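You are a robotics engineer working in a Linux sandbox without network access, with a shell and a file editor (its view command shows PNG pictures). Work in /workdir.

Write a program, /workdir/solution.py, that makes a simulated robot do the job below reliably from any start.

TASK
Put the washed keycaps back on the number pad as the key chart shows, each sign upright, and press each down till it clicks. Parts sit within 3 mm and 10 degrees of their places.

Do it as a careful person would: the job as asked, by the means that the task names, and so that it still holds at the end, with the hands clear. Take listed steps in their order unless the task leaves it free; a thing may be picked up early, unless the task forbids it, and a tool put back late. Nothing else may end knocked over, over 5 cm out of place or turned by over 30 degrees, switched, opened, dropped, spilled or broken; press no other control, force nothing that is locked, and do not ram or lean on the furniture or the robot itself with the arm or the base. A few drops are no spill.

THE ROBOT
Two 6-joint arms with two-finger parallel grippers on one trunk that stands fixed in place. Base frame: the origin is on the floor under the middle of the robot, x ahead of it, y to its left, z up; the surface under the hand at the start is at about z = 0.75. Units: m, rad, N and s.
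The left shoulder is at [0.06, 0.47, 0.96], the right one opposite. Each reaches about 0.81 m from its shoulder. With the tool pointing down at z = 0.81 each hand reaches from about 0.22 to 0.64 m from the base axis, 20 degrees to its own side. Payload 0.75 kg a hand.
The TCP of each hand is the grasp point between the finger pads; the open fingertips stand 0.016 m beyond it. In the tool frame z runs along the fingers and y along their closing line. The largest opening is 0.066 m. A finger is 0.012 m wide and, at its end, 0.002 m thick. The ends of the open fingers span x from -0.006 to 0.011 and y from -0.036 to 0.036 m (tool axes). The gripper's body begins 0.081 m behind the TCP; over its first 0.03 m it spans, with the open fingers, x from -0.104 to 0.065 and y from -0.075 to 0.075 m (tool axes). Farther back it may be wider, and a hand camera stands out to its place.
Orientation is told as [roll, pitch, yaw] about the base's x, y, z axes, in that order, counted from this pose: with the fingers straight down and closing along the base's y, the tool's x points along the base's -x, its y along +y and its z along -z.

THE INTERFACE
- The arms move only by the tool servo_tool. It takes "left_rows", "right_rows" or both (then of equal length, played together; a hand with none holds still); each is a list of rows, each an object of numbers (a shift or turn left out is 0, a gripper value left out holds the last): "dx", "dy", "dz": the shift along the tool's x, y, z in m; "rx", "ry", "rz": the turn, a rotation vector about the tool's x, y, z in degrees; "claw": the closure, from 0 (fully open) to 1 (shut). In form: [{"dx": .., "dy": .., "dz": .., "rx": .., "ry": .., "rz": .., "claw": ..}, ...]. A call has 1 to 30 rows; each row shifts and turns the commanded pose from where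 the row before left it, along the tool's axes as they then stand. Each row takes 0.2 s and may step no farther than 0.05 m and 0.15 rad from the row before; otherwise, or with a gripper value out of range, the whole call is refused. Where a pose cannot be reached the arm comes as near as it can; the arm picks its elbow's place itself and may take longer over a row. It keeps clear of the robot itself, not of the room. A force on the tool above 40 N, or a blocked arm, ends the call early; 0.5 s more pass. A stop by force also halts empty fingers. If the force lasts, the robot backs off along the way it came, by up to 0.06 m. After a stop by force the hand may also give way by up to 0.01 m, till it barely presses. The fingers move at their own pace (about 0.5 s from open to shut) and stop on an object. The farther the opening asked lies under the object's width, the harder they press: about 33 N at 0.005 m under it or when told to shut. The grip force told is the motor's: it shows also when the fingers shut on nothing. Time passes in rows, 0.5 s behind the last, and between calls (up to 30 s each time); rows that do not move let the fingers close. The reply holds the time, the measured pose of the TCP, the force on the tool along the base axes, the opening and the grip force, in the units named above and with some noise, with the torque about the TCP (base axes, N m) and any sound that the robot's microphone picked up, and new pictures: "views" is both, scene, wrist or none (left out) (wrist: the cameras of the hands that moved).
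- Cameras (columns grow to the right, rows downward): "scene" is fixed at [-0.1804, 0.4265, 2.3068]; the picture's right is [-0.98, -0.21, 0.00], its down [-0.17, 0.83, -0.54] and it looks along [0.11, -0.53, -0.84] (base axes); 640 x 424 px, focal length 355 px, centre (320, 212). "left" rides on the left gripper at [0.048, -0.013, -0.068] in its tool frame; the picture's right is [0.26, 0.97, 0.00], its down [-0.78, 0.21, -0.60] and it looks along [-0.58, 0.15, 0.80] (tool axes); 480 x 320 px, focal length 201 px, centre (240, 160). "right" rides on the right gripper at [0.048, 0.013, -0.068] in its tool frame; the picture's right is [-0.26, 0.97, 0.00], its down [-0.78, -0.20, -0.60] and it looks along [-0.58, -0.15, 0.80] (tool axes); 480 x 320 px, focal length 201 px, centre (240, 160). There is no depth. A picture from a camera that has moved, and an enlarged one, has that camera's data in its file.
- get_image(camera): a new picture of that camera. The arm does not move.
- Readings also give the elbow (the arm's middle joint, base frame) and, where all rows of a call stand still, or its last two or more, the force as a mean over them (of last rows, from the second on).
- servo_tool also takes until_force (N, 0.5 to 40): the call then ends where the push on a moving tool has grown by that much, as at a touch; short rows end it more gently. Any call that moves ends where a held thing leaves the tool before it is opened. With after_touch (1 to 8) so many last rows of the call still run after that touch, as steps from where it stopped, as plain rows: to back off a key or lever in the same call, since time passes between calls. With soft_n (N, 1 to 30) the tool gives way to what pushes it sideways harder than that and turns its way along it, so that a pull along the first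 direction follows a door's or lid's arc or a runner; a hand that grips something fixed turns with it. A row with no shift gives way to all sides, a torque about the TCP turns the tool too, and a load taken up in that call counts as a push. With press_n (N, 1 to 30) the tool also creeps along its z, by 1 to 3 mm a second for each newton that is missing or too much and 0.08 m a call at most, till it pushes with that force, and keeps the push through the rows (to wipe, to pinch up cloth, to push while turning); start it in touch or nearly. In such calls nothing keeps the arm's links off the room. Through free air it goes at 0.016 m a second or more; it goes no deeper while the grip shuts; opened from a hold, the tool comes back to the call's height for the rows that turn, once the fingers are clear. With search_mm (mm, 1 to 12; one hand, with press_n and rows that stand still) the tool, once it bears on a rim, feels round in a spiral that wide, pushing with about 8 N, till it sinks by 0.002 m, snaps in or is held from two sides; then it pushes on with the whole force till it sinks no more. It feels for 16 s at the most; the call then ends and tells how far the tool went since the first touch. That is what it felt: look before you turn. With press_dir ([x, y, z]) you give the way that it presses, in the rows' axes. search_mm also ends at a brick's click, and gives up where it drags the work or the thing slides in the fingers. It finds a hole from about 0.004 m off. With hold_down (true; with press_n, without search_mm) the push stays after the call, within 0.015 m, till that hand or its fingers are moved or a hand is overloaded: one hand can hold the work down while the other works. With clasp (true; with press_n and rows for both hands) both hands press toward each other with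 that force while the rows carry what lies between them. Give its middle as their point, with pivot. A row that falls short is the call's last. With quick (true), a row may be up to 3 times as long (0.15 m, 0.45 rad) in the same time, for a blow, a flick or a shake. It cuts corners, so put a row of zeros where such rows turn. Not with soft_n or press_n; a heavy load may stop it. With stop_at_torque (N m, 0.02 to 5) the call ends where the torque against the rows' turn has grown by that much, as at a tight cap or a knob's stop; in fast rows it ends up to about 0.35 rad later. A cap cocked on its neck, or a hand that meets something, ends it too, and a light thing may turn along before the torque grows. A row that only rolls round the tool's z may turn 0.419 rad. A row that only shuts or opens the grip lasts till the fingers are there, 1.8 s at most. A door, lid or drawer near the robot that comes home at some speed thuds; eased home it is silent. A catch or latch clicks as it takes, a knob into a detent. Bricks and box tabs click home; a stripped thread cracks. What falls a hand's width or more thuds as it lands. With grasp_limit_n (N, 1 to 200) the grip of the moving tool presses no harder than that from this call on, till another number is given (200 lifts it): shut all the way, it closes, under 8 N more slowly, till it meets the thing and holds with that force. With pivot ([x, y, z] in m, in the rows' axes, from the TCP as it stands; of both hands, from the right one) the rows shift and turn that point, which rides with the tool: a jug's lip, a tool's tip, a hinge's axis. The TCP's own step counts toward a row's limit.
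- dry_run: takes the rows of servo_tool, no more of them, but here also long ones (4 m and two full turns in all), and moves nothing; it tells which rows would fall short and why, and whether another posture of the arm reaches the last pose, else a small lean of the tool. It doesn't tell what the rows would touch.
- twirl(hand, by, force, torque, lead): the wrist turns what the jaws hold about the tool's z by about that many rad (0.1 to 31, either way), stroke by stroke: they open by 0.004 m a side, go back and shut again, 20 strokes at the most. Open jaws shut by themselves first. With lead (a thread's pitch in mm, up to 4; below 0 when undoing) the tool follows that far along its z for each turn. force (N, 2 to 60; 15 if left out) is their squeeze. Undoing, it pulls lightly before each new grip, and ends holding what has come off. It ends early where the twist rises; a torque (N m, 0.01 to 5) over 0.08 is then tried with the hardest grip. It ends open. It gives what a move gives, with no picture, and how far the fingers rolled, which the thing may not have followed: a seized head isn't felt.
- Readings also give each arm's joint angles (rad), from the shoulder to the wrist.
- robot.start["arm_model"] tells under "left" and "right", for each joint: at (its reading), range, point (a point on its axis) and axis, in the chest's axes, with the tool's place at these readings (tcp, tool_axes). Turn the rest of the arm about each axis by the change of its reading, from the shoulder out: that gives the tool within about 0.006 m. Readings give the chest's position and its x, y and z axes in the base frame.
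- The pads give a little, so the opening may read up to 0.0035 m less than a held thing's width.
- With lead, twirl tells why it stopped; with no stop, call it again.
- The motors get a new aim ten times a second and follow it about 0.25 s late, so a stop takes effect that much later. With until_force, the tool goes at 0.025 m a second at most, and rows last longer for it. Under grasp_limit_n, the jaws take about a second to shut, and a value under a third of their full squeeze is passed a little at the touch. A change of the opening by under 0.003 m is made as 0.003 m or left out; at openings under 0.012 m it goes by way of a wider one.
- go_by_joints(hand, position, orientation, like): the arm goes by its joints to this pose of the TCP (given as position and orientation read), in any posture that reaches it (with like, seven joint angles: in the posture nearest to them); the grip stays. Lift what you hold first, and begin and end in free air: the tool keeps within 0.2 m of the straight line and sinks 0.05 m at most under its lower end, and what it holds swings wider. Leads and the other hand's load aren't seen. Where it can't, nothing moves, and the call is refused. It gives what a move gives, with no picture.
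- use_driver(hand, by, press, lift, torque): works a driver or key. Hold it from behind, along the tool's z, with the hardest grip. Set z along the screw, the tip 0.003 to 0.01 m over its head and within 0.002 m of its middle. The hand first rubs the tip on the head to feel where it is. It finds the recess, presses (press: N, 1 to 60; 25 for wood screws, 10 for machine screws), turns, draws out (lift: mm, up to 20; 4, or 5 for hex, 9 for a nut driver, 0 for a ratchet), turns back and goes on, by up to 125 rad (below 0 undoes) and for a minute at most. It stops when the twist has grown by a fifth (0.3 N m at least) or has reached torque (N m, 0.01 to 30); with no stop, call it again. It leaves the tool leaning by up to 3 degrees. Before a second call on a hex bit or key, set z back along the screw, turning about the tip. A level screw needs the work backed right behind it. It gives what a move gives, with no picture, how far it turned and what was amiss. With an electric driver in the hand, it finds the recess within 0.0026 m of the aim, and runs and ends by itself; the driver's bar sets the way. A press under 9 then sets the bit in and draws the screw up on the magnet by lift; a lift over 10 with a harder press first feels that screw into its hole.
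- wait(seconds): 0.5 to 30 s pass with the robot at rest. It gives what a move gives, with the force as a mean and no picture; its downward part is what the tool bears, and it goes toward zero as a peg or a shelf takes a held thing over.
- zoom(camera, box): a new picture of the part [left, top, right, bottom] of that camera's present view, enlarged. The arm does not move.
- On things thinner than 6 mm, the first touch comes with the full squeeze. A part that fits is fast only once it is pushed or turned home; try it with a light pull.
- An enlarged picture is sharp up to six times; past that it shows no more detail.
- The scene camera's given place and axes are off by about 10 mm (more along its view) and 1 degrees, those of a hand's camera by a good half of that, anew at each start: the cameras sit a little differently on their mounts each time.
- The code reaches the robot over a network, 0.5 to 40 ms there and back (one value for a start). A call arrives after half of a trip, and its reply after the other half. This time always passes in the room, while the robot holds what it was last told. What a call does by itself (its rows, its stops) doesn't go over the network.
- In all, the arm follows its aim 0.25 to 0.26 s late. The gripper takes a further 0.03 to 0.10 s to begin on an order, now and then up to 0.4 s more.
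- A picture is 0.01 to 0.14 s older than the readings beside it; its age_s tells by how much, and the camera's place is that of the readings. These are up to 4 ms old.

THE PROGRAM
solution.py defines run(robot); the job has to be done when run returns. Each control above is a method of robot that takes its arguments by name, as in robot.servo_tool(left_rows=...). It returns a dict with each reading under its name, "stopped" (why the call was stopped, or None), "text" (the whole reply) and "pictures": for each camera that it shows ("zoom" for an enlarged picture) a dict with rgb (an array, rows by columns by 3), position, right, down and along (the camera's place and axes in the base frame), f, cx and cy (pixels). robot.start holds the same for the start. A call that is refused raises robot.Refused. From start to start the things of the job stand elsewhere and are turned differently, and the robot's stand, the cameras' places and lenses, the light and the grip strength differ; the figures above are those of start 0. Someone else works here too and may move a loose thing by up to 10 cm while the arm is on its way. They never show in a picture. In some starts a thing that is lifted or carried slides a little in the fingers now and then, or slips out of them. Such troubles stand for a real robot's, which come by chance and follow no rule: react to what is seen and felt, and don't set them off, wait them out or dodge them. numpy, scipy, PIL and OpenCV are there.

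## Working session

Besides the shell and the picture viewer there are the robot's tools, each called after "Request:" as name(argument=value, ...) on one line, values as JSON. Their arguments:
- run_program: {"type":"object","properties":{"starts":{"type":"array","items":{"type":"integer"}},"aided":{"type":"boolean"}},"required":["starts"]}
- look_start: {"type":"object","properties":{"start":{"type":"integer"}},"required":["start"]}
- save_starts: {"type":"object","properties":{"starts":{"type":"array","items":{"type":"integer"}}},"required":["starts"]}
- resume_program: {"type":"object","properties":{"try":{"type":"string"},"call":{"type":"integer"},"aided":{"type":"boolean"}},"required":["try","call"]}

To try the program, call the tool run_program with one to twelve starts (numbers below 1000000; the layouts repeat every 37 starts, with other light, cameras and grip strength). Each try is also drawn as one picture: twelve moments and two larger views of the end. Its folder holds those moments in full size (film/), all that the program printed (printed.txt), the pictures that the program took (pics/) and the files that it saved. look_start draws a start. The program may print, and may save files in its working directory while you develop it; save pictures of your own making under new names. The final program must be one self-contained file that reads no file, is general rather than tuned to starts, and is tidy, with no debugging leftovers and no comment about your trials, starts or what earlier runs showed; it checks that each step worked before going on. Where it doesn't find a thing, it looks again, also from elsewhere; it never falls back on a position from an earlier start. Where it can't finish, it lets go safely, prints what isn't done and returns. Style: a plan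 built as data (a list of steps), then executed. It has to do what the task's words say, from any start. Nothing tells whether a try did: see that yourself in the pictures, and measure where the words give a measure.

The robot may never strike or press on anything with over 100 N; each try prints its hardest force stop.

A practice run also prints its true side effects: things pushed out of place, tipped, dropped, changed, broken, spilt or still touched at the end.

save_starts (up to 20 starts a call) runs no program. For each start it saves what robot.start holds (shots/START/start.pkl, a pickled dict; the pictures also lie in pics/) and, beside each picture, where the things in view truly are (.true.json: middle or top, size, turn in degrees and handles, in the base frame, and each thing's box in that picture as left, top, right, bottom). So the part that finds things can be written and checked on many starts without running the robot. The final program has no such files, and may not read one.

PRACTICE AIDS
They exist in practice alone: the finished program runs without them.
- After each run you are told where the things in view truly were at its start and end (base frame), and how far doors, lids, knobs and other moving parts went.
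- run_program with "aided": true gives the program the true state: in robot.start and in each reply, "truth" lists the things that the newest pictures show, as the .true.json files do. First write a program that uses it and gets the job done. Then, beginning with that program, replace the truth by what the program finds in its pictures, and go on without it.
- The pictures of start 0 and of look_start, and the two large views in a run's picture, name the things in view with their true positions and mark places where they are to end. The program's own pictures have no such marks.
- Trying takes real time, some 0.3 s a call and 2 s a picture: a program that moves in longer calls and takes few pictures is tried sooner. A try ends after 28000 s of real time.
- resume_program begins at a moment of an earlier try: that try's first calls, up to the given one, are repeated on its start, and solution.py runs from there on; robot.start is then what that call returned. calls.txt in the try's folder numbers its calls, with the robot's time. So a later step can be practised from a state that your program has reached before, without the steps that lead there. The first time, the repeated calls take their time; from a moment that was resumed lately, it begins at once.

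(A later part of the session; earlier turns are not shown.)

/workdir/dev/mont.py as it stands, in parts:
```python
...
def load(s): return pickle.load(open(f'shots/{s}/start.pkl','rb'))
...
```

View /workdir/view/m_scene0.png

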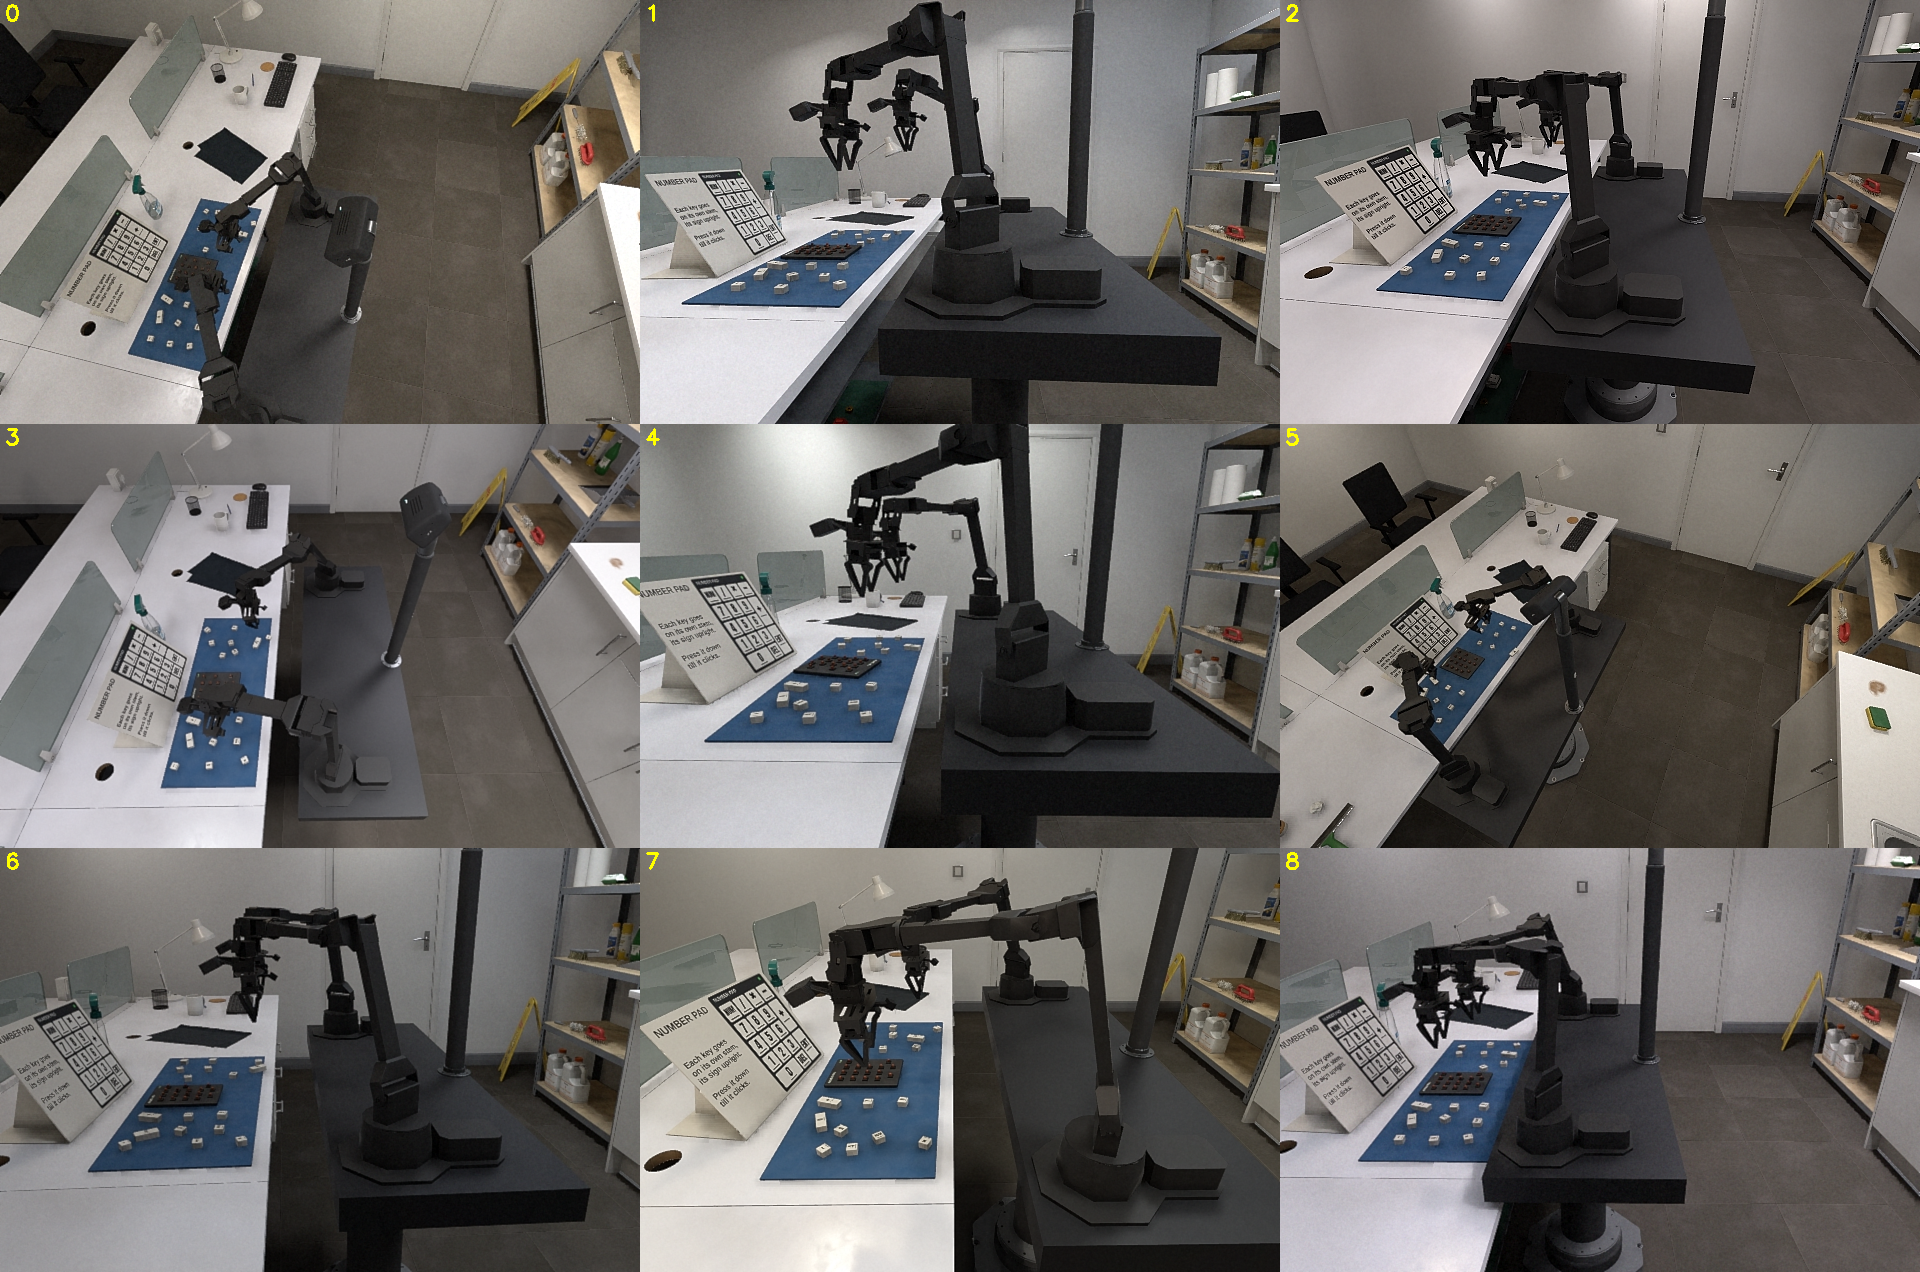

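View /workdir/view/m_right0.png

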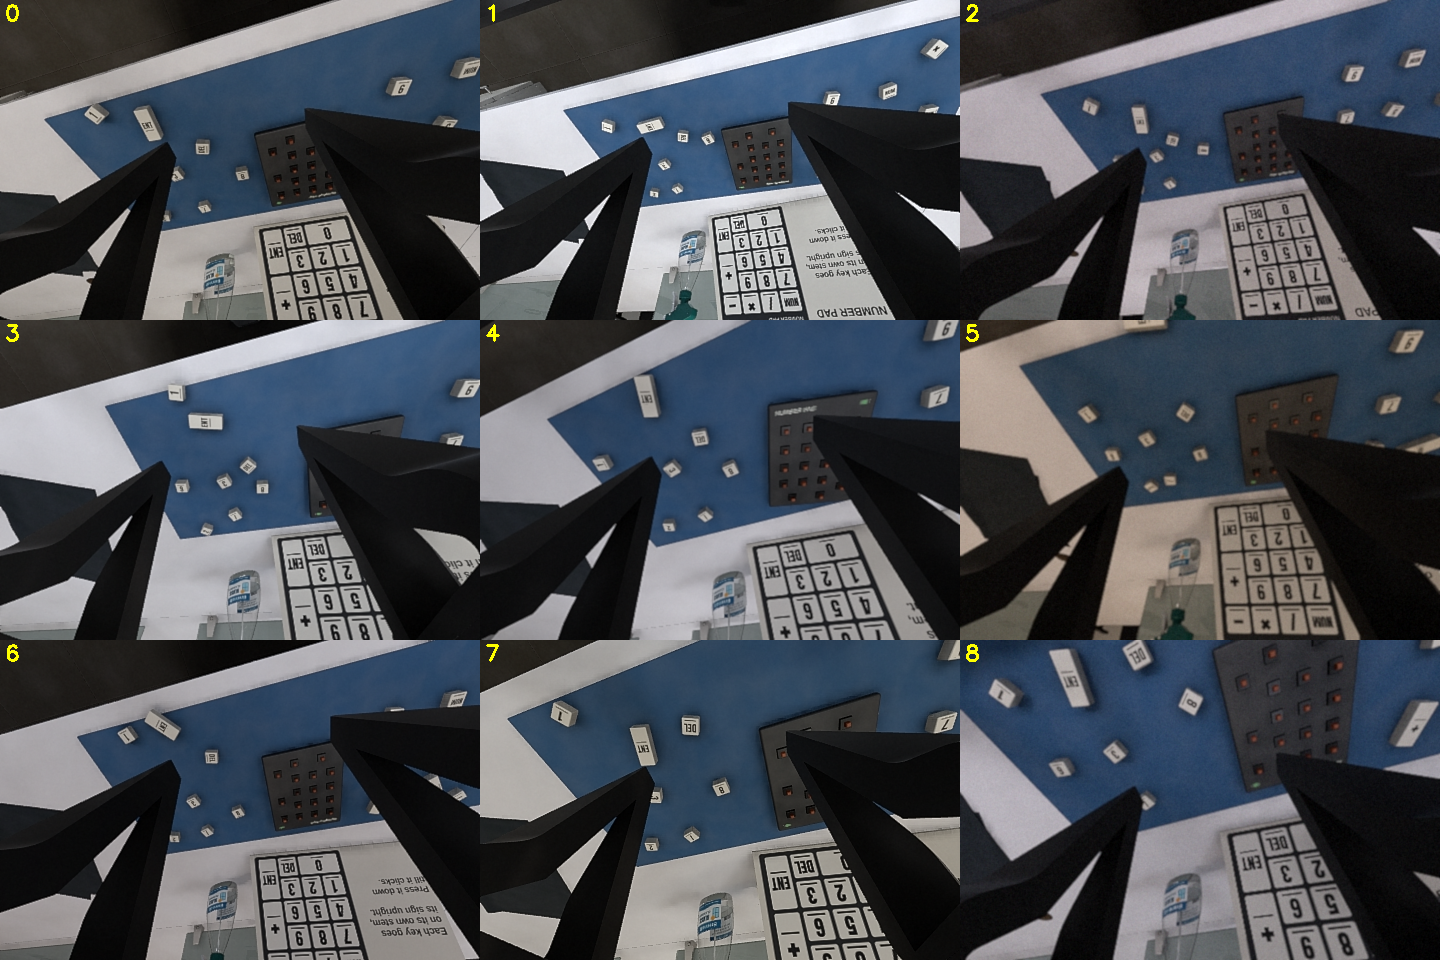

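```bash
cd /workdir; python3 - <<'E'
import json,pickle
for s in range(20):
    d=pickle.load(open(f'/workdir/shots/{s}/start.pkl','rb'))
    P=d['pictures']
    t={}
    for c in ['scene','left','right']:
        for x in json.load(open(f'/workdir/shots/{s}/pics/000_{c}.true.json'))['things']:
            t[tuple(x['centre'])]=x
    t=list(t.values())
    print(s,len(t),d['left_position'],d['right_position'],d['chest position'],P['scene']['f'],P['left']['f'],P['right']['f'])
    for x in t:
        if 'keycap' not in x['name']: print('    ',{k:v for k,v in x.items() if k!='box'})
    print('    ',' '.join(f"{'L' if 'long' in x['name'] else ''}({x['centre'][0]:.3f},{x['centre'][1]:.3f},{x['yaw']:.0f})" for x in sorted(t,key=lambda x:x['centre'][1]) if 'keycap' in x['name']))
E
```

```text
0 16 [0.2638, 0.1214, 1.0796] [0.3253, -0.1396, 0.9937] [-0.0, 0.0, 0.9601] 355.0 201.2 201.2
     {'name': 'number pad', 'centre': [0.545, -0.06, 0.768], 'size': [0.15, 0.196, 0.025], 'yaw': -90.0, 'tilt': 0, 'foot_top_z': [0.756, 0.781]}
     (0.608,-0.382,-106) (0.347,-0.363,113) (0.495,-0.299,98) L(0.384,-0.294,85) (0.602,-0.281,-84) (0.528,-0.175,-92) (0.425,0.090,-100) L(0.606,0.092,-108) (0.509,0.095,-89) L(0.604,0.171,-71) (0.422,0.178,-92) (0.513,0.179,-110) (0.426,0.256,-70) (0.601,0.263,-85) (0.511,0.266,-82)
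1 16 [0.3676, 0.1998, 1.0375] [0.2768, -0.0864, 1.087] [-0.0001, 0.0, 0.9602] 378.4 201.2 201.2
     {'name': 'number pad', 'centre': [0.545, -0.06, 0.768], 'size': [0.15, 0.196, 0.025], 'yaw': -90.0, 'tilt': 0, 'foot_top_z': [0.756, 0.781]}
     (0.511,-0.384,-99) (0.387,-0.375,-35) (0.609,-0.366,62) (0.515,-0.296,-75) (0.606,-0.295,-70) L(0.405,-0.281,-176) (0.463,-0.167,-77) (0.425,0.090,-100) L(0.606,0.092,-108) (0.509,0.095,-89) (0.513,0.188,-41) (0.432,0.189,103) (0.373,0.243,144) (0.601,0.263,-86) (0.493,0.275,179)
2 16 [0.3613, 0.2112, 1.0412] [0.2721, -0.0999, 1.059] [-0.0001, 0.0001, 0.9599] 348.0 201.2 201.2
     {'name': 'number pad', 'centre': [0.495, -0.01, 0.768], 'size': [0.15, 0.196, 0.025], 'yaw': -90.0, 'tilt': 0, 'foot_top_z': [0.756, 0.781]}
     (0.461,-0.334,-99) (0.326,-0.323,-135) (0.465,-0.246,-75) (0.556,-0.245,-70) L(0.373,-0.244,-104) (0.470,-0.140,-17) (0.375,0.140,-100) L(0.556,0.142,-108) (0.459,0.145,-89) L(0.554,0.221,-71) (0.372,0.228,-92) (0.463,0.228,-110) (0.377,0.306,-70) (0.593,0.310,-98) (0.461,0.316,-82)
3 16 [0.4183, 0.3522, 0.9949] [0.3499, -0.0544, 1.0214] [-0.0002, 0.0, 0.9602] 333.7 201.2 201.2
     {'name': 'number pad', 'centre': [0.545, 0.09, 0.768], 'size': [0.15, 0.196, 0.025], 'yaw': -90.0, 'tilt': 0, 'foot_top_z': [0.756, 0.781]}
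     (0.511,-0.234,-99) (0.641,-0.223,141) (0.340,-0.175,162) (0.606,-0.145,-70) (0.515,-0.145,-75) L(0.393,-0.144,165) (0.543,-0.074,-99) (0.425,0.240,-100) L(0.606,0.242,-108) (0.509,0.245,-89) (0.422,0.328,-92) (0.513,0.329,-110) (0.384,0.398,30) (0.511,0.416,-82) (0.638,0.417,-104)
4 16 [0.3633, 0.2075, 1.0117] [0.3364, -0.1097, 1.0099] [-0.0002, 0.0001, 0.96] 386.0 201.2 201.2
     {'name': 'number pad', 'centre': [0.499, -0.021, 0.768], 'size': [0.15, 0.196, 0.025], 'yaw': 78.0, 'tilt': 0, 'foot_top_z': [0.756, 0.781]}
     (0.385,-0.368,171) (0.454,-0.364,-165) (0.562,-0.330,-105) (0.437,-0.257,14) (0.558,-0.243,-69) L(0.317,-0.234,-107) (0.471,-0.159,-84) (0.371,0.138,-99) L(0.552,0.143,-107) (0.455,0.145,-88) (0.383,0.252,12) (0.496,0.255,150) (0.343,0.308,-71) (0.559,0.316,-158) (0.454,0.316,-81)
5 16 [0.3845, 0.2352, 1.0047] [0.3336, -0.1166, 1.0396] [-0.0001, 0.0001, 0.9602] 318.0 201.2 201.2
     {'name': 'number pad', 'centre': [0.495, -0.01, 0.768], 'size': [0.15, 0.196, 0.025], 'yaw': -90.0, 'tilt': 0, 'foot_top_z': [0.756, 0.781]}
     (0.375,-0.335,-76) (0.461,-0.334,-99) (0.555,-0.289,-155) (0.441,-0.252,-76) (0.544,-0.241,-10) L(0.276,-0.188,171) (0.492,-0.162,97) (0.375,0.140,-100) L(0.556,0.142,-108) (0.459,0.145,-89) (0.372,0.228,-92) (0.463,0.228,-110) (0.573,0.293,25) (0.377,0.306,-70) (0.461,0.316,-82)
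6 16 [0.3331, 0.1199, 1.0369] [0.3275, -0.1341, 1.0564] [0.0001, -0.0001, 0.96] 507.4 201.2 201.2
     {'name': 'number pad', 'centre': [0.545, -0.06, 0.768], 'size': [0.15, 0.196, 0.025], 'yaw': -90.0, 'tilt': 0, 'foot_top_z': [0.756, 0.781]}
     (0.511,-0.384,-99) (0.608,-0.382,-106) (0.353,-0.358,-79) (0.515,-0.296,-75) (0.606,-0.295,-70) L(0.352,-0.289,-51) (0.565,-0.208,104) (0.425,0.090,-100) L(0.606,0.092,-108) (0.509,0.095,-89) (0.422,0.178,-92) (0.513,0.178,-110) (0.364,0.244,-68) (0.624,0.247,-52) (0.463,0.248,5)
7 16 [0.4618, 0.3145, 0.993] [0.3988, -0.1243, 0.9698] [-0.0, -0.0, 0.96] 392.4 201.2 201.2
     {'name': 'number pad', 'centre': [0.545, -0.01, 0.768], 'size': [0.15, 0.196, 0.025], 'yaw': -90.0, 'tilt': 0, 'foot_top_z': [0.756, 0.781]}
     (0.511,-0.334,-99) (0.608,-0.332,-106) (0.354,-0.322,-142) (0.503,-0.270,-21) (0.606,-0.245,-70) L(0.423,-0.244,-104) (0.520,-0.160,-85) (0.425,0.140,-100) L(0.606,0.142,-108) (0.509,0.145,-89) (0.550,0.254,58) (0.462,0.279,-146) (0.360,0.297,-24) (0.511,0.316,-82) (0.569,0.320,-39)
8 16 [0.3368, 0.3033, 1.022] [0.3477, -0.0641, 0.9694] [-0.0002, -0.0, 0.9598] 471.1 201.2 201.2
     {'name': 'number pad', 'centre': [0.395, 0.04, 0.768], 'size': [0.15, 0.196, 0.025], 'yaw': -90.0, 'tilt': 0, 'foot_top_z': [0.756, 0.781]}
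     (0.361,-0.284,-99) (0.259,-0.279,-156) (0.462,-0.255,-104) (0.456,-0.195,-70) (0.365,-0.195,-75) L(0.273,-0.194,-104) (0.338,-0.073,-47) (0.275,0.190,-100) L(0.456,0.192,-108) (0.359,0.195,-89) (0.366,0.260,-124) (0.272,0.278,-92) (0.276,0.356,-70) (0.451,0.363,-85) (0.361,0.366,-82)
9 16 [0.4038, 0.1962, 0.9921] [0.3269, -0.1358, 1.0339] [-0.0, -0.0, 0.9599] 497.5 201.2 201.2
     {'name': 'number pad', 'centre': [0.495, -0.06, 0.768], 'size': [0.15, 0.196, 0.025], 'yaw': -90.0, 'tilt': 0, 'foot_top_z': [0.756, 0.781]}
     (0.461,-0.384,-99) (0.558,-0.382,-106) (0.277,-0.369,-1) L(0.328,-0.301,-125) (0.556,-0.295,-70) (0.395,-0.275,107) (0.430,-0.168,73) (0.375,0.090,-100) L(0.556,0.092,-108) (0.459,0.095,-89) (0.372,0.178,-92) (0.480,0.192,-40) (0.377,0.256,-70) (0.551,0.263,-86) (0.461,0.266,-82)
10 16 [0.3453, 0.0745, 0.9695] [0.4019, -0.2576, 1.0439] [-0.0, -0.0001, 0.9599] 343.3 201.2 201.2
     {'name': 'number pad', 'centre': [0.495, -0.11, 0.768], 'size': [0.15, 0.196, 0.025], 'yaw': -90.0, 'tilt': 0, 'foot_top_z': [0.756, 0.781]}
     (0.461,-0.434,-99) (0.315,-0.425,142) (0.465,-0.346,-75) (0.556,-0.345,-70) L(0.373,-0.344,-104) (0.430,-0.232,170) (0.375,0.040,-100) L(0.556,0.042,-108) (0.459,0.045,-89) L(0.554,0.121,-71) (0.372,0.128,-92) (0.463,0.128,-110) (0.589,0.200,155) (0.377,0.206,-70) (0.461,0.216,-82)
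11 16 [0.3872, 0.2579, 1.0476] [0.3482, -0.0643, 1.0266] [-0.0001, 0.0, 0.96] 516.4 201.2 201.2
     {'name': 'number pad', 'centre': [0.395, -0.01, 0.768], 'size': [0.15, 0.196, 0.025], 'yaw': -90.0, 'tilt': 0, 'foot_top_z': [0.756, 0.781]}
     (0.275,-0.335,-76) (0.361,-0.334,-99) (0.500,-0.320,-177) (0.326,-0.248,129) (0.456,-0.245,-70) L(0.216,-0.220,-29) (0.401,-0.177,105) (0.275,0.140,-100) L(0.456,0.142,-108) (0.359,0.145,-89) (0.272,0.228,-92) (0.363,0.229,-110) (0.276,0.306,-70) (0.451,0.313,-85) (0.361,0.316,-82)
12 16 [0.4661, 0.3591, 1.0112] [0.3467, -0.0718, 1.0234] [0.0, -0.0001, 0.9599] 377.1 201.2 201.2
     {'name': 'number pad', 'centre': [0.445, 0.04, 0.768], 'size': [0.15, 0.196, 0.025], 'yaw': -90.0, 'tilt': 0, 'foot_top_z': [0.756, 0.781]}
     (0.325,-0.285,-76) (0.451,-0.248,-45) (0.513,-0.237,-23) (0.399,-0.200,-29) L(0.323,-0.194,-104) (0.482,-0.183,174) (0.397,-0.093,113) L(0.506,0.192,-108) (0.409,0.195,-89) L(0.504,0.271,-71) (0.322,0.278,-92) (0.413,0.279,-110) (0.283,0.336,-77) (0.501,0.363,-85) (0.411,0.366,-82)
13 16 [0.387, 0.2804, 1.0337] [0.2819, -0.0683, 1.0514] [0.0001, -0.0001, 0.9599] 460.5 201.2 201.2
     {'name': 'number pad', 'centre': [0.545, 0.04, 0.768], 'size': [0.15, 0.196, 0.025], 'yaw': -90.0, 'tilt': 0, 'foot_top_z': [0.756, 0.781]}
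     (0.344,-0.305,-129) (0.511,-0.284,-99) (0.608,-0.282,-106) L(0.393,-0.202,-11) (0.596,-0.191,144) (0.451,-0.170,-33) (0.521,-0.093,88) (0.425,0.190,-100) L(0.606,0.192,-108) (0.509,0.195,-89) (0.512,0.266,4) (0.422,0.278,-92) (0.427,0.356,-70) (0.601,0.363,-86) (0.511,0.366,-82)
14 16 [0.374, 0.1876, 1.0067] [0.3294, -0.1297, 1.0316] [0.0001, 0.0002, 0.96] 400.0 201.2 201.2
     {'name': 'number pad', 'centre': [0.51, -0.016, 0.768], 'size': [0.15, 0.196, 0.025], 'yaw': -125.0, 'tilt': 0, 'foot_top_z': [0.756, 0.781]}
     (0.375,-0.335,-76) (0.461,-0.334,-99) (0.584,-0.326,44) (0.556,-0.245,-70) (0.465,-0.245,-75) L(0.308,-0.220,165) (0.497,-0.164,-19) (0.375,0.140,-100) L(0.556,0.142,-108) (0.459,0.145,-89) (0.372,0.228,-92) (0.463,0.229,-110) (0.304,0.283,2) (0.551,0.313,-85) (0.461,0.316,-82)
15 16 [0.3235, 0.1449, 1.0298] [0.3432, -0.0861, 0.9699] [0.0001, 0.0001, 0.9598] 378.6 201.2 201.2
     {'name': 'number pad', 'centre': [0.495, -0.01, 0.768], 'size': [0.15, 0.196, 0.025], 'yaw': -90.0, 'tilt': 0, 'foot_top_z': [0.756, 0.781]}
     (0.375,-0.335,-76) (0.461,-0.334,-99) (0.558,-0.332,-106) (0.465,-0.246,-75) (0.556,-0.245,-70) L(0.373,-0.244,-104) (0.426,-0.138,-145) (0.375,0.140,-100) L(0.556,0.142,-108) (0.459,0.145,-89) (0.467,0.215,145) (0.392,0.253,-96) (0.377,0.306,-70) (0.551,0.313,-86) (0.461,0.316,-82)
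16 16 [0.4192, 0.3386, 1.0037] [0.3456, -0.0795, 1.0366] [-0.0002, -0.0002, 0.9601] 340.3 201.2 201.2
     {'name': 'number pad', 'centre': [0.495, 0.04, 0.768], 'size': [0.15, 0.196, 0.025], 'yaw': -90.0, 'tilt': 0, 'foot_top_z': [0.756, 0.781]}
     (0.403,-0.292,34) (0.545,-0.247,-95) L(0.373,-0.194,-104) (0.445,-0.190,130) (0.521,-0.185,-62) (0.426,-0.144,-130) (0.442,-0.081,29) (0.375,0.190,-100) L(0.556,0.192,-108) (0.459,0.195,-89) L(0.554,0.271,-71) (0.372,0.278,-92) (0.463,0.278,-110) (0.595,0.354,-166) (0.461,0.366,-82)
17 16 [0.2737, 0.0966, 1.0574] [0.3728, -0.1892, 0.9953] [0.0001, 0.0, 0.96] 411.5 201.2 201.2
     {'name': 'number pad', 'centre': [0.445, -0.06, 0.768], 'size': [0.15, 0.196, 0.025], 'yaw': -90.0, 'tilt': 0, 'foot_top_z': [0.756, 0.781]}
     (0.232,-0.405,-32) (0.411,-0.384,-99) (0.544,-0.361,25) L(0.280,-0.306,122) (0.506,-0.295,-70) (0.364,-0.295,1) (0.373,-0.168,176) (0.325,0.090,-100) L(0.506,0.092,-108) (0.409,0.095,-89) (0.322,0.178,-92) (0.413,0.179,-110) (0.327,0.256,-70) (0.501,0.263,-86) (0.411,0.266,-82)
18 16 [0.3197, 0.1538, 1.047] [0.3155, -0.161, 1.0991] [-0.0002, 0.0001, 0.9598] 379.8 201.2 201.2
     {'name': 'number pad', 'centre': [0.445, -0.06, 0.768], 'size': [0.15, 0.196, 0.025], 'yaw': -90.0, 'tilt': 0, 'foot_top_z': [0.756, 0.781]}
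     (0.274,-0.436,-79) (0.411,-0.384,-99) (0.536,-0.361,-73) (0.382,-0.297,35) (0.506,-0.295,-70) L(0.232,-0.293,-157) (0.347,-0.163,99) (0.325,0.090,-100) L(0.506,0.092,-108) (0.409,0.095,-89) (0.322,0.178,-92) (0.413,0.179,-110) (0.552,0.229,164) (0.327,0.256,-70) (0.411,0.266,-82)
19 16 [0.4085, 0.3596, 1.0573] [0.3459, -0.0745, 1.0065] [-0.0, -0.0001, 0.96] 499.0 201.2 201.2
     {'name': 'number pad', 'centre': [0.545, 0.09, 0.768], 'size': [0.15, 0.196, 0.025], 'yaw': -90.0, 'tilt': 0, 'foot_top_z': [0.756, 0.781]}
     (0.331,-0.251,93) (0.541,-0.229,173) (0.646,-0.212,66) (0.606,-0.145,-70) (0.515,-0.145,-75) L(0.338,-0.140,161) (0.575,-0.055,-71) (0.425,0.240,-100) L(0.606,0.242,-108) (0.509,0.245,-89) (0.422,0.328,-92) (0.513,0.329,-110) (0.375,0.388,-145) (0.601,0.413,-85) (0.511,0.416,-82)
```

Request:
save_starts(starts=[20,21,22,23,24,25,26,27,28,29,30,31,32,33,34,35,36])

```text
shots/20: start.pkl, pics/000_scene.true.json, pics/000_right.true.json, pics/000_left.true.json
shots/21: start.pkl, pics/000_scene.true.json, pics/000_right.true.json, pics/000_left.true.json
shots/22: start.pkl, pics/000_scene.true.json, pics/000_right.true.json, pics/000_left.true.json
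shots/23: start.pkl, pics/000_scene.true.json, pics/000_right.true.json, pics/000_left.true.json
shots/24: start.pkl, pics/000_scene.true.json, pics/000_right.true.json, pics/000_left.true.json
shots/25: start.pkl, pics/000_scene.true.json, pics/000_right.true.json, pics/000_left.true.json
shots/26: start.pkl, pics/000_scene.true.json, pics/000_right.true.json, pics/000_left.true.json
shots/27: start.pkl, pics/000_scene.true.json, pics/000_right.true.json, pics/000_left.true.json
shots/28: start.pkl, pics/000_scene.true.json, pics/000_right.true.json, pics/000_left.true.json
shots/29: start.pkl, pics/000_scene.true.json, pics/000_right.true.json, pics/000_left.true.json
shots/30: start.pkl, pics/000_scene.true.json, pics/000_right.true.json, pics/000_left.true.json
shots/31: start.pkl, pics/000_scene.true.json, pics/000_right.true.json, pics/000_left.true.json
shots/32: start.pkl, pics/000_scene.true.json, pics/000_right.true.json, pics/000_left.true.json
shots/33: start.pkl, pics/000_scene.true.json, pics/000_right.true.json, pics/000_left.true.json
shots/34: start.pkl, pics/000_scene.true.json, pics/000_right.true.json, pics/000_left.true.json
shots/35: start.pkl, pics/000_scene.true.json, pics/000_right.true.json, pics/000_left.true.json
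shots/36: start.pkl, pics/000_scene.true.json, pics/000_right.true.json, pics/000_left.true.json
```

```bash
cd /workdir; python3 - <<'E'
import json,pickle
for s in range(20,37):
    d=pickle.load(open(f'/workdir/shots/{s}/start.pkl','rb'))
    P=d['pictures']
    t={}
    for c in ['scene','left','right']:
        for x in json.load(open(f'/workdir/shots/{s}/pics/000_{c}.true.json'))['things']:
            t[tuple(x['centre'])]=x
    t=list(t.values())
    pad=[x for x in t if 'keycap' not in x['name']]
    print(s,len(t),d['left_position'],d['right_position'],[(x['name'],x['centre'],x['yaw']) for x in pad])
    print('    ',' '.join(f"{'L' if 'long' in x['name'] else ''}({x['centre'][0]:.3f},{x['centre'][1]:.3f},{x['yaw']:.0f})" for x in sorted(t,key=lambda x:x['centre'][1]) if 'keycap' in x['name']))
E
```

```text
20 16 [0.3213, 0.1498, 1.012] [0.341, -0.0949, 1.0148] [('number pad', [0.511, -0.02, 0.768], 65.0)]
     (0.390,-0.353,-44) (0.558,-0.332,-106) (0.546,-0.246,-20) (0.465,-0.246,-75) L(0.373,-0.244,-104) (0.516,-0.199,95) (0.375,0.140,-100) L(0.556,0.142,-108) (0.459,0.145,-89) L(0.554,0.221,-71) (0.372,0.228,-92) (0.463,0.228,-110) (0.309,0.282,-10) (0.596,0.297,131) (0.461,0.316,-82)
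21 16 [0.3897, 0.2394, 0.9935] [0.336, -0.1116, 0.997] [('number pad', [0.445, -0.01, 0.768], -90.0)]
     (0.325,-0.335,-76) (0.411,-0.334,-99) (0.415,-0.246,-75) (0.506,-0.245,-70) L(0.285,-0.231,-170) (0.335,-0.171,-122) (0.457,-0.149,46) L(0.506,0.142,-108) (0.409,0.145,-89) L(0.504,0.221,-71) (0.322,0.228,-92) (0.425,0.240,-25) (0.308,0.306,113) (0.501,0.313,-86) (0.411,0.316,-82)
22 16 [0.3878, 0.3672, 1.08] [0.3532, -0.0049, 0.9674] [('number pad', [0.445, 0.09, 0.768], -90.0)]
     (0.446,-0.240,-116) (0.290,-0.219,18) L(0.247,-0.147,34) (0.506,-0.145,-70) (0.415,-0.145,-75) (0.441,-0.051,-65) (0.325,0.240,-100) L(0.506,0.242,-108) (0.409,0.245,-89) L(0.504,0.321,-71) (0.322,0.328,-92) (0.413,0.329,-110) (0.326,0.406,-70) (0.501,0.413,-85) (0.411,0.416,-82)
23 16 [0.3337, 0.1181, 1.0372] [0.3966, -0.131, 0.9698] [('number pad', [0.435, -0.061, 0.768], -89.0), ('blue parts board', [0.395, -0.061, 0.753], -89.0), ('key chart', [0.71, 0.001, 0.883], -84.0)]
     (0.408,-0.385,-98) (0.386,-0.299,134) (0.501,-0.294,-69) (0.413,-0.211,-84) (0.312,0.066,-139) L(0.493,0.092,-106) (0.396,0.094,-88) L(0.489,0.172,-70) (0.307,0.174,-91) (0.398,0.177,-109) (0.287,0.251,13) (0.484,0.264,-84) (0.395,0.264,-81)
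24 16 [0.3469, 0.3046, 1.0024] [0.3523, -0.0247, 0.9697] [('number pad', [0.56, 0.097, 0.768], 73.0)]
     (0.511,-0.234,-99) (0.608,-0.232,-106) (0.343,-0.198,10) (0.515,-0.146,-75) (0.582,-0.131,38) L(0.392,-0.112,52) (0.549,-0.066,127) (0.425,0.240,-100) L(0.606,0.242,-108) (0.509,0.245,-89) (0.422,0.328,-92) (0.514,0.328,-110) (0.364,0.381,-91) (0.639,0.405,-71) (0.506,0.422,51)
25 16 [0.3615, 0.2892, 1.0226] [0.3446, -0.0788, 0.9694] [('number pad', [0.532, 0.042, 0.768], -89.0)]
     (0.503,-0.283,-99) (0.382,-0.275,-125) (0.593,-0.238,-50) (0.506,-0.194,-74) L(0.413,-0.194,-103) (0.560,-0.185,97) (0.496,-0.098,174) (0.410,0.190,-99) L(0.591,0.194,-107) (0.495,0.197,-89) (0.406,0.278,-91) (0.498,0.280,-109) (0.635,0.344,35) (0.409,0.356,-70) (0.494,0.367,-82)
26 16 [0.3463, 0.2352, 1.0115] [0.2727, -0.0991, 1.0637] [('number pad', [0.495, -0.01, 0.768], -90.0)]
     (0.312,-0.357,-113) (0.558,-0.332,-106) (0.465,-0.246,-75) (0.556,-0.245,-70) L(0.290,-0.227,-175) (0.496,-0.179,-80) (0.375,0.140,-100) L(0.556,0.142,-108) (0.462,0.154,112) L(0.554,0.221,-71) (0.372,0.228,-92) (0.463,0.228,-110) (0.551,0.313,-86) (0.461,0.316,-82) (0.332,0.318,-63)
27 16 [0.3541, 0.2237, 1.0441] [0.283, -0.0637, 1.0586] [('number pad', [0.495, -0.01, 0.768], -90.0)]
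     (0.345,-0.335,-139) (0.558,-0.332,-106) (0.465,-0.246,-75) (0.556,-0.245,-70) L(0.303,-0.228,-127) (0.470,-0.160,-85) (0.375,0.140,-100) L(0.556,0.142,-108) (0.473,0.146,-160) L(0.554,0.221,-71) (0.488,0.235,171) (0.380,0.243,-135) (0.377,0.306,-70) (0.551,0.313,-86) (0.461,0.316,-82)
28 16 [0.3197, 0.1518, 1.041] [0.2707, -0.1042, 1.0656] [('number pad', [0.495, -0.06, 0.768], -90.0)]
     (0.375,-0.385,-76) (0.461,-0.384,-99) (0.558,-0.382,-106) (0.465,-0.296,-75) (0.556,-0.295,-70) L(0.373,-0.294,-104) (0.447,-0.215,-43) (0.375,0.090,-100) L(0.556,0.092,-108) (0.459,0.095,-89) (0.499,0.193,-62) (0.408,0.222,150) (0.632,0.243,9) (0.319,0.251,155) (0.461,0.266,-82)
29 16 [0.4495, 0.2888, 0.9972] [0.2835, -0.0608, 1.0573] [('number pad', [0.545, 0.04, 0.768], -90.0)]
     (0.511,-0.284,-99) (0.366,-0.284,-77) (0.625,-0.264,-9) (0.606,-0.195,-70) (0.515,-0.195,-75) L(0.368,-0.155,-76) (0.541,-0.092,80) (0.425,0.190,-100) L(0.606,0.192,-108) (0.509,0.195,-89) (0.422,0.278,-92) (0.513,0.279,-110) (0.426,0.356,-70) (0.511,0.366,-82) (0.625,0.372,-35)
30 16 [0.3315, 0.1256, 1.0348] [0.3149, -0.1628, 1.037] [('number pad', [0.495, -0.11, 0.768], -90.0)]
     (0.461,-0.434,-99) (0.558,-0.432,-106) (0.280,-0.395,-73) (0.446,-0.354,130) L(0.373,-0.344,-104) (0.545,-0.329,13) (0.470,-0.260,-85) (0.375,0.040,-100) L(0.556,0.042,-108) (0.459,0.045,-89) (0.372,0.128,-92) (0.463,0.129,-110) (0.376,0.206,-70) (0.551,0.213,-85) (0.461,0.216,-82)
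31 16 [0.3719, 0.1916, 1.0164] [0.2827, -0.0646, 1.0631] [('number pad', [0.495, 0.04, 0.768], -90.0)]
     (0.320,-0.336,8) (0.558,-0.282,-106) (0.556,-0.195,-70) L(0.314,-0.194,-59) (0.402,-0.192,-97) (0.482,-0.073,45) (0.375,0.190,-100) L(0.556,0.192,-108) (0.474,0.194,-96) L(0.554,0.271,-71) (0.372,0.278,-92) (0.463,0.279,-110) (0.632,0.315,30) (0.376,0.356,-70) (0.461,0.366,-82)
32 16 [0.3274, 0.2609, 1.0922] [0.29, -0.0154, 1.0465] [('number pad', [0.45, 0.089, 0.768], -90.0)]
     (0.272,-0.281,-3) (0.525,-0.228,-89) L(0.258,-0.154,-49) (0.421,-0.147,-75) (0.511,-0.146,-70) (0.449,-0.040,-141) (0.330,0.238,-100) L(0.511,0.240,-107) (0.414,0.244,-89) (0.407,0.303,-79) L(0.508,0.320,-71) (0.345,0.347,60) (0.573,0.386,-96) (0.331,0.405,-70) (0.416,0.414,-82)
33 16 [0.3144, 0.1641, 1.0789] [0.3411, -0.0934, 0.9693] [('number pad', [0.495, -0.01, 0.768], -90.0)]
     (0.331,-0.393,-35) (0.461,-0.334,-99) (0.571,-0.315,-70) (0.465,-0.245,-75) (0.508,-0.232,171) L(0.289,-0.227,67) (0.470,-0.160,-85) (0.375,0.140,-100) L(0.556,0.142,-108) (0.459,0.145,-89) (0.451,0.211,68) (0.372,0.228,-92) (0.595,0.291,-82) (0.320,0.293,179) (0.461,0.316,-82)
34 16 [0.3019, 0.1855, 1.0872] [0.3507, -0.0472, 1.0116] [('number pad', [0.445, 0.04, 0.768], -90.0)]
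     (0.296,-0.301,153) (0.459,-0.283,68) (0.534,-0.267,-24) L(0.276,-0.244,82) (0.442,-0.208,157) (0.506,-0.195,-70) (0.438,-0.124,161) (0.325,0.190,-100) L(0.506,0.192,-108) (0.409,0.195,-89) (0.436,0.280,157) (0.331,0.311,64) (0.327,0.356,-70) (0.536,0.362,-145) (0.411,0.366,-82)
35 16 [0.3499, 0.2302, 1.0457] [0.3503, -0.049, 0.9688] [('number pad', [0.545, 0.04, 0.768], -90.0)]
     (0.465,-0.296,168) (0.511,-0.284,-99) (0.608,-0.282,-106) (0.515,-0.196,-75) L(0.333,-0.192,-67) (0.571,-0.188,19) (0.520,-0.110,-85) (0.425,0.190,-100) L(0.606,0.192,-108) (0.509,0.195,-89) (0.422,0.278,-92) (0.513,0.278,-110) (0.427,0.356,-70) (0.618,0.357,-96) (0.511,0.366,-82)
36 16 [0.3085, 0.1747, 1.0688] [0.2777, -0.0843, 1.0816] [('number pad', [0.537, -0.013, 0.768], -89.0)]
     (0.392,-0.364,180) (0.510,-0.337,-98) (0.607,-0.333,-105) (0.512,-0.249,-74) L(0.378,-0.237,-146) (0.596,-0.228,118) (0.528,-0.178,-162) (0.414,0.135,-99) L(0.595,0.140,-106) (0.499,0.142,-88) (0.501,0.225,-109) (0.436,0.254,101) (0.625,0.299,-36) (0.363,0.308,-94) (0.497,0.312,-81)
```

```bash
cd /workdir; cat > dev/xlib.py <<'E'
import numpy as np, pickle, math
from scipy.spatial.transform import Rotation as Rot
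np.set_printoptions(precision=4, suppress=True, linewidth=160)
R0 = np.diag([-1., 1, -1])
def tool_R(rpy): return Rot.from_euler('xyz', rpy).as_matrix() @ R0
def rpyd(r,p,y): return tool_R(np.radians([r,p,y]))
LOG=[]
class XArm:
    def __init__(s, robot, side):
        s.r=robot; s.side=side; s.take(robot.start); s.cp=s.p.copy(); s.cR=s.R.copy()
    def take(s, d, tag=''):
        s.d=d; s.p=np.array(d[s.side+'_position']); s.R=tool_R(d[s.side+'_orientation'])
        s.F=np.array(d[s.side+'_ft_force']); s.w=d[s.side+'_gripper_width']; s.q=np.array(d[s.side+'_joint angles'])
        LOG.append((tag,s.side,d,getattr(s,'cp',None),getattr(s,'cR',None)))
    def rows(s,p,R,step=0.03,ang=0.12,n=None):
        rv=Rot.from_matrix(s.cR.T@R).as_rotvec(); dp=p-s.cp
        if n is None: n=max(1,math.ceil(np.linalg.norm(dp)/step),math.ceil(np.linalg.norm(rv)/ang))
        out=[]; Rc=s.cR
        for i in range(n):
            d=Rc.T@dp/n; r=np.degrees(rv/n)
            out.append(dict(dx=float(d[0]),dy=float(d[1]),dz=float(d[2]),rx=float(r[0]),ry=float(r[1]),rz=float(r[2])))
            Rc=Rc@Rot.from_rotvec(rv/n).as_matrix()
        return out
    def servo(s,rows,tag='',**k):
        d=s.r.servo_tool(**{s.side+'_rows':rows},**k); s.take(d,tag); return d
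    def go(s,p,R=None,tag='',claw=None,step=0.03,n=None,quiet=False,**k):
        p=np.array(p,float); R=s.cR if R is None else R
        rows=s.rows(p,R,step=step,n=n)
        if claw is not None: rows[0]['claw']=claw
        s.cp=p; s.cR=R
        for i in range(0,len(rows),30): d=s.servo(rows[i:i+30],tag,**k)
        if not quiet: s.show(tag)
        return d
    def show(s,tag=''):
        print(f"{tag:10s} t={s.d['clock']:.1f} p",s.p,'err mm',np.round((s.p-s.cp)*1e3,1),'deg',np.round(np.degrees(Rot.from_matrix(s.R@s.cR.T).as_rotvec()),2),'F',s.F,'w',s.w,s.d['stopped'] or '')
    def pic(s,tag=''):
        d=s.r.get_image(camera=s.side); LOG.append((tag,s.side,d,s.cp,s.cR)); return d
    def zoom(s,box,tag=''):
        d=s.r.zoom(camera=s.side,box=[int(b) for b in box]); LOG.append((tag,s.side,d,s.cp,s.cR)); return d
def proj(c,P):
    v=np.asarray(P)-c['position']; z=v@c['along']
    return np.array([c['cx']+c['f']*(v@c['right'])/z, c['cy']+c['f']*(v@c['down'])/z]).T
def boxat(c,P,k):
    u,v=proj(c,P); w,h=240/k,160/k
    u=np.clip(u,w,480-w); v=np.clip(v,h,320-h)
    return [u-w,v-h,u+w,v+h]
def dump(): pickle.dump(LOG,open('log.pkl','wb'))
E
cat > dev/x1.py <<'E'
def run(robot):
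    a=XArm(robot,'right'); b=XArm(robot,'left')
    for i in range(2): a.go(a.cp,tag='zero')
    print(a.d['text']); print([k for k in a.d])
    b.go([0.35,0.30,1.0],rpyd(0,0,0),'l away')
    a.go([0.50,-0.06,0.92],rpyd(0,0,0),'over')
    a.go(a.cp,tag='zero')
    d=a.pic('pad'); print(d['text'][:300],[k for k in d]); c=d['pictures']['right']
    z=a.zoom(boxat(c,[0.545,-0.06,0.78],2),'padz'); print(z['text'],{k:(v if k!='rgb' else v.shape) for k,v in z['pictures']['zoom'].items()})
    a.go([0.50,-0.06,0.83],rpyd(0,0,0),'low')
    d=a.pic('padlow'); c=d['pictures']['right']
    a.zoom(boxat(c,[0.52,-0.06,0.78],4),'padlowz')
    for ax in range(3):
        for sg in (1,-1):
            for i in range(5):
                e=np.zeros(3); e[ax]=0.002*sg
                a.go(a.cp+e,tag=f's{ax}{sg}')
    a.go(a.cp,claw=0.6,n=4,tag='claw.6'); a.pic('claw.6')
    a.go(a.cp,claw=1.0,n=4,tag='claw1'); a.pic('claw1')
    a.go([0.50,-0.06,0.95],rpyd(0,30,0),'tilt')
    d=a.pic('tilt'); c=d['pictures']['right']
    a.go([0.50,-0.06,0.95],rpyd(0,-25,0),'chart',claw=0)
    d=a.pic('chart'); c=d['pictures']['right']
    a.go([0.50,-0.175,0.90],rpyd(0,0,0),'cap')
    a.go([0.52,-0.175,0.82],rpyd(0,0,0),'cap')
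    d=a.pic('cap'); c=d['pictures']['right']
    a.zoom(boxat(c,[0.528,-0.175,0.765],3),'capz')
    a.go([0.50,-0.175,0.95],rpyd(0,0,0),'up')
    dump()
E
cat dev/xlib.py dev/x1.py > solution.py
```

```text
(no output)
```

Request:
run_program(starts=[0], aided=true)

```text
start 0: the program ran to its end; ended at 41 s after 53 calls; force stops 1, the hardest at 40 N; side effects: none; picture: runs/004_start0/film.png
truly, at the start (base frame, m): number pad middle [0.545, -0.06, 0.768], turned -90.0 degrees; keycap middle [0.422, 0.178, 0.764], turned -92.0 degrees; keycap middle [0.602, -0.281, 0.764], turned -84.0 degrees; keycap middle [0.426, 0.256, 0.764], turned -70.0 degrees; keycap middle [0.601, 0.263, 0.764], turned -85.0 degrees; keycap middle [0.509, 0.095, 0.764], turned -89.0 degrees; keycap middle [0.528, -0.175, 0.764], turned -92.0 degrees; keycap middle [0.425, 0.09, 0.764], turned -100.0 degrees; long keycap middle [0.606, 0.092, 0.764], turned -108.0 degrees; keycap middle [0.511, 0.266, 0.764], turned -82.0 degrees; keycap middle [0.513, 0.179, 0.764], turned -110.0 degrees; keycap middle [0.347, -0.363, 0.764], turned 113.0 degrees; keycap middle [0.608, -0.382, 0.764], turned -106.0 degrees; keycap middle [0.495, -0.299, 0.764], turned 98.0 degrees; long keycap middle [0.384, -0.294, 0.764], turned 85.0 degrees; long keycap middle [0.604, 0.171, 0.764], turned -71.0 degrees
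truly, at the end (base frame, m): number pad middle [0.545, -0.06, 0.768], turned -90.0 degrees; keycap middle [0.422, 0.178, 0.764], turned -92.0 degrees; keycap middle [0.602, -0.281, 0.764], turned -84.0 degrees; keycap middle [0.426, 0.256, 0.764], turned -70.0 degrees; keycap middle [0.601, 0.263, 0.764], turned -85.0 degrees; keycap middle [0.509, 0.095, 0.764], turned -89.0 degrees; keycap middle [0.528, -0.175, 0.764], turned -92.0 degrees; keycap middle [0.425, 0.09, 0.764], turned -100.0 degrees; long keycap middle [0.606, 0.092, 0.764], turned -108.0 degrees; keycap middle [0.511, 0.266, 0.764], turned -82.0 degrees; keycap middle [0.513, 0.179, 0.764], turned -110.0 degrees; keycap middle [0.548, -0.388, 0.764], turned -168.0 degrees; keycap middle [0.608, -0.382, 0.764], turned -106.0 degrees; keycap middle [0.495, -0.299, 0.764], turned 98.0 degrees; long keycap middle [0.384, -0.294, 0.764], turned 85.0 degrees; long keycap middle [0.604, 0.171, 0.764], turned -71.0 degrees
 -5.1] deg [-0.69  0.92  0.01] F [13.7 13.9 -0.1] w 0.0661 
s1-1       t=22.5 p [ 0.4783 -0.0678  0.8214] err mm [-21.7  -7.8  -8.6] deg [-0.92  1.09  0.01] F [15.  16.5 -2. ] w 0.0661 
s21        t=23.2 p [ 0.4784 -0.0684  0.8208] err mm [-21.6  -8.4 -11.2] deg [-0.97  1.2   0.01] F [ 6.9  6.7 -3.6] w 0.0661 
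s21        t=24.0 p [ 0.4777 -0.0693  0.821 ] err mm [-22.3  -9.3 -13. ] deg [-1.2   1.38  0.01] F [ 3.1  2.5 -4.2] w 0.0661 
s21        t=24.7 p [ 0.478  -0.0691  0.8234] err mm [-22.   -9.1 -12.6] deg [-1.09  1.32  0.01] F [11.6 11.4 -3.7] w 0.0661 
s21        t=25.4 p [ 0.4774 -0.0698  0.8238] err mm [-22.6  -9.8 -14.2] deg [-1.15  1.49  0.01] F [ 6.9  6.5 -3.6] w 0.0661 
s21        t=26.1 p [ 0.4768 -0.0705  0.8247] err mm [-23.2 -10.5 -15.3] deg [-1.49  1.72  0.02] F [-2.1 -2.2 -5.4] w 0.0661 
s2-1       t=26.8 p [ 0.4771 -0.0701  0.8259] err mm [-22.9 -10.1 -12.1] deg [-1.32  1.49  0.02] F [14.5 14.3 -2.1] w 0.0661 
s2-1       t=27.5 p [ 0.4776 -0.0696  0.8255] err mm [-22.4  -9.6 -10.5] deg [-1.09  1.32  0.01] F [17.7 16.9 -1.8] w 0.0661 
s2-1       t=28.5 p [ 0.4782 -0.0692  0.8246] err mm [-21.8  -9.2  -9.4] deg [-0.97  1.2   0.01] F [16.2 15.7 -1.4] w 0.0661 
s2-1       t=29.2 p [ 0.4777 -0.0695  0.8238] err mm [-22.3  -9.5  -8.2] deg [-0.97  1.2   0.01] F [ 6.8  6.8 -1.1] w 0.0661 
s2-1       t=30.0 p [ 0.4784 -0.069   0.8235] err mm [-21.6  -9.   -6.5] deg [-0.8   1.03  0.01] F [15.2 15.  -0.9] w 0.0661 
claw.6     t=31.5 p [ 0.4783 -0.0689  0.8235] err mm [-21.7  -8.9  -6.5] deg [-0.8   1.09  0.01] F [ 3.3  4.  -2.6] w 0.0258 
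claw1      t=33.2 p [ 0.4783 -0.0689  0.8239] err mm [-21.7  -8.9  -6.1] deg [-0.69  1.09 -0.11] F [ 0.4  1.9 -1.8] w 0.0 
tilt       t=34.2 p [ 0.4777 -0.069   0.8505] err mm [-22.3  -9.  -99.5] deg [ -0.93 -23.29   0.01] F [ 7.3  7.4 -0.8] w 0.0 
chart      t=36.4 p [ 0.4802 -0.0712  0.8472] err mm [ -19.8  -11.2 -102.8] deg [ -1.07 -22.79  -0.21] F [ 6.6  9.9 -3.1] w 0.0661 
cap        t=38.2 p [ 0.4968 -0.1848  0.8045] err mm [ -3.2  -9.8 -95.5] deg [ -0.64 -22.92   0.03] F [ 6.9  6.1 -3.8] w 0.0661 
cap        t=39.5 p [ 0.538  -0.1834  0.7743] err mm [ 18.   -8.4 -45.7] deg [  0.18 -23.72  -0.18] F [ 7.2  3.8 -1.8] w 0.0657 stopped in row 3 (right hand): the force on the tool passed its limit at 40 N (the readings are from after the stop); the commanded pose is now the measured one
up         t=41.1 p [ 0.465  -0.184   0.8798] err mm [-35.   -9.  -70.2] deg [ -0.32 -23.49   0.53] F [10.   7.6 -1.6] w 0.0661
```

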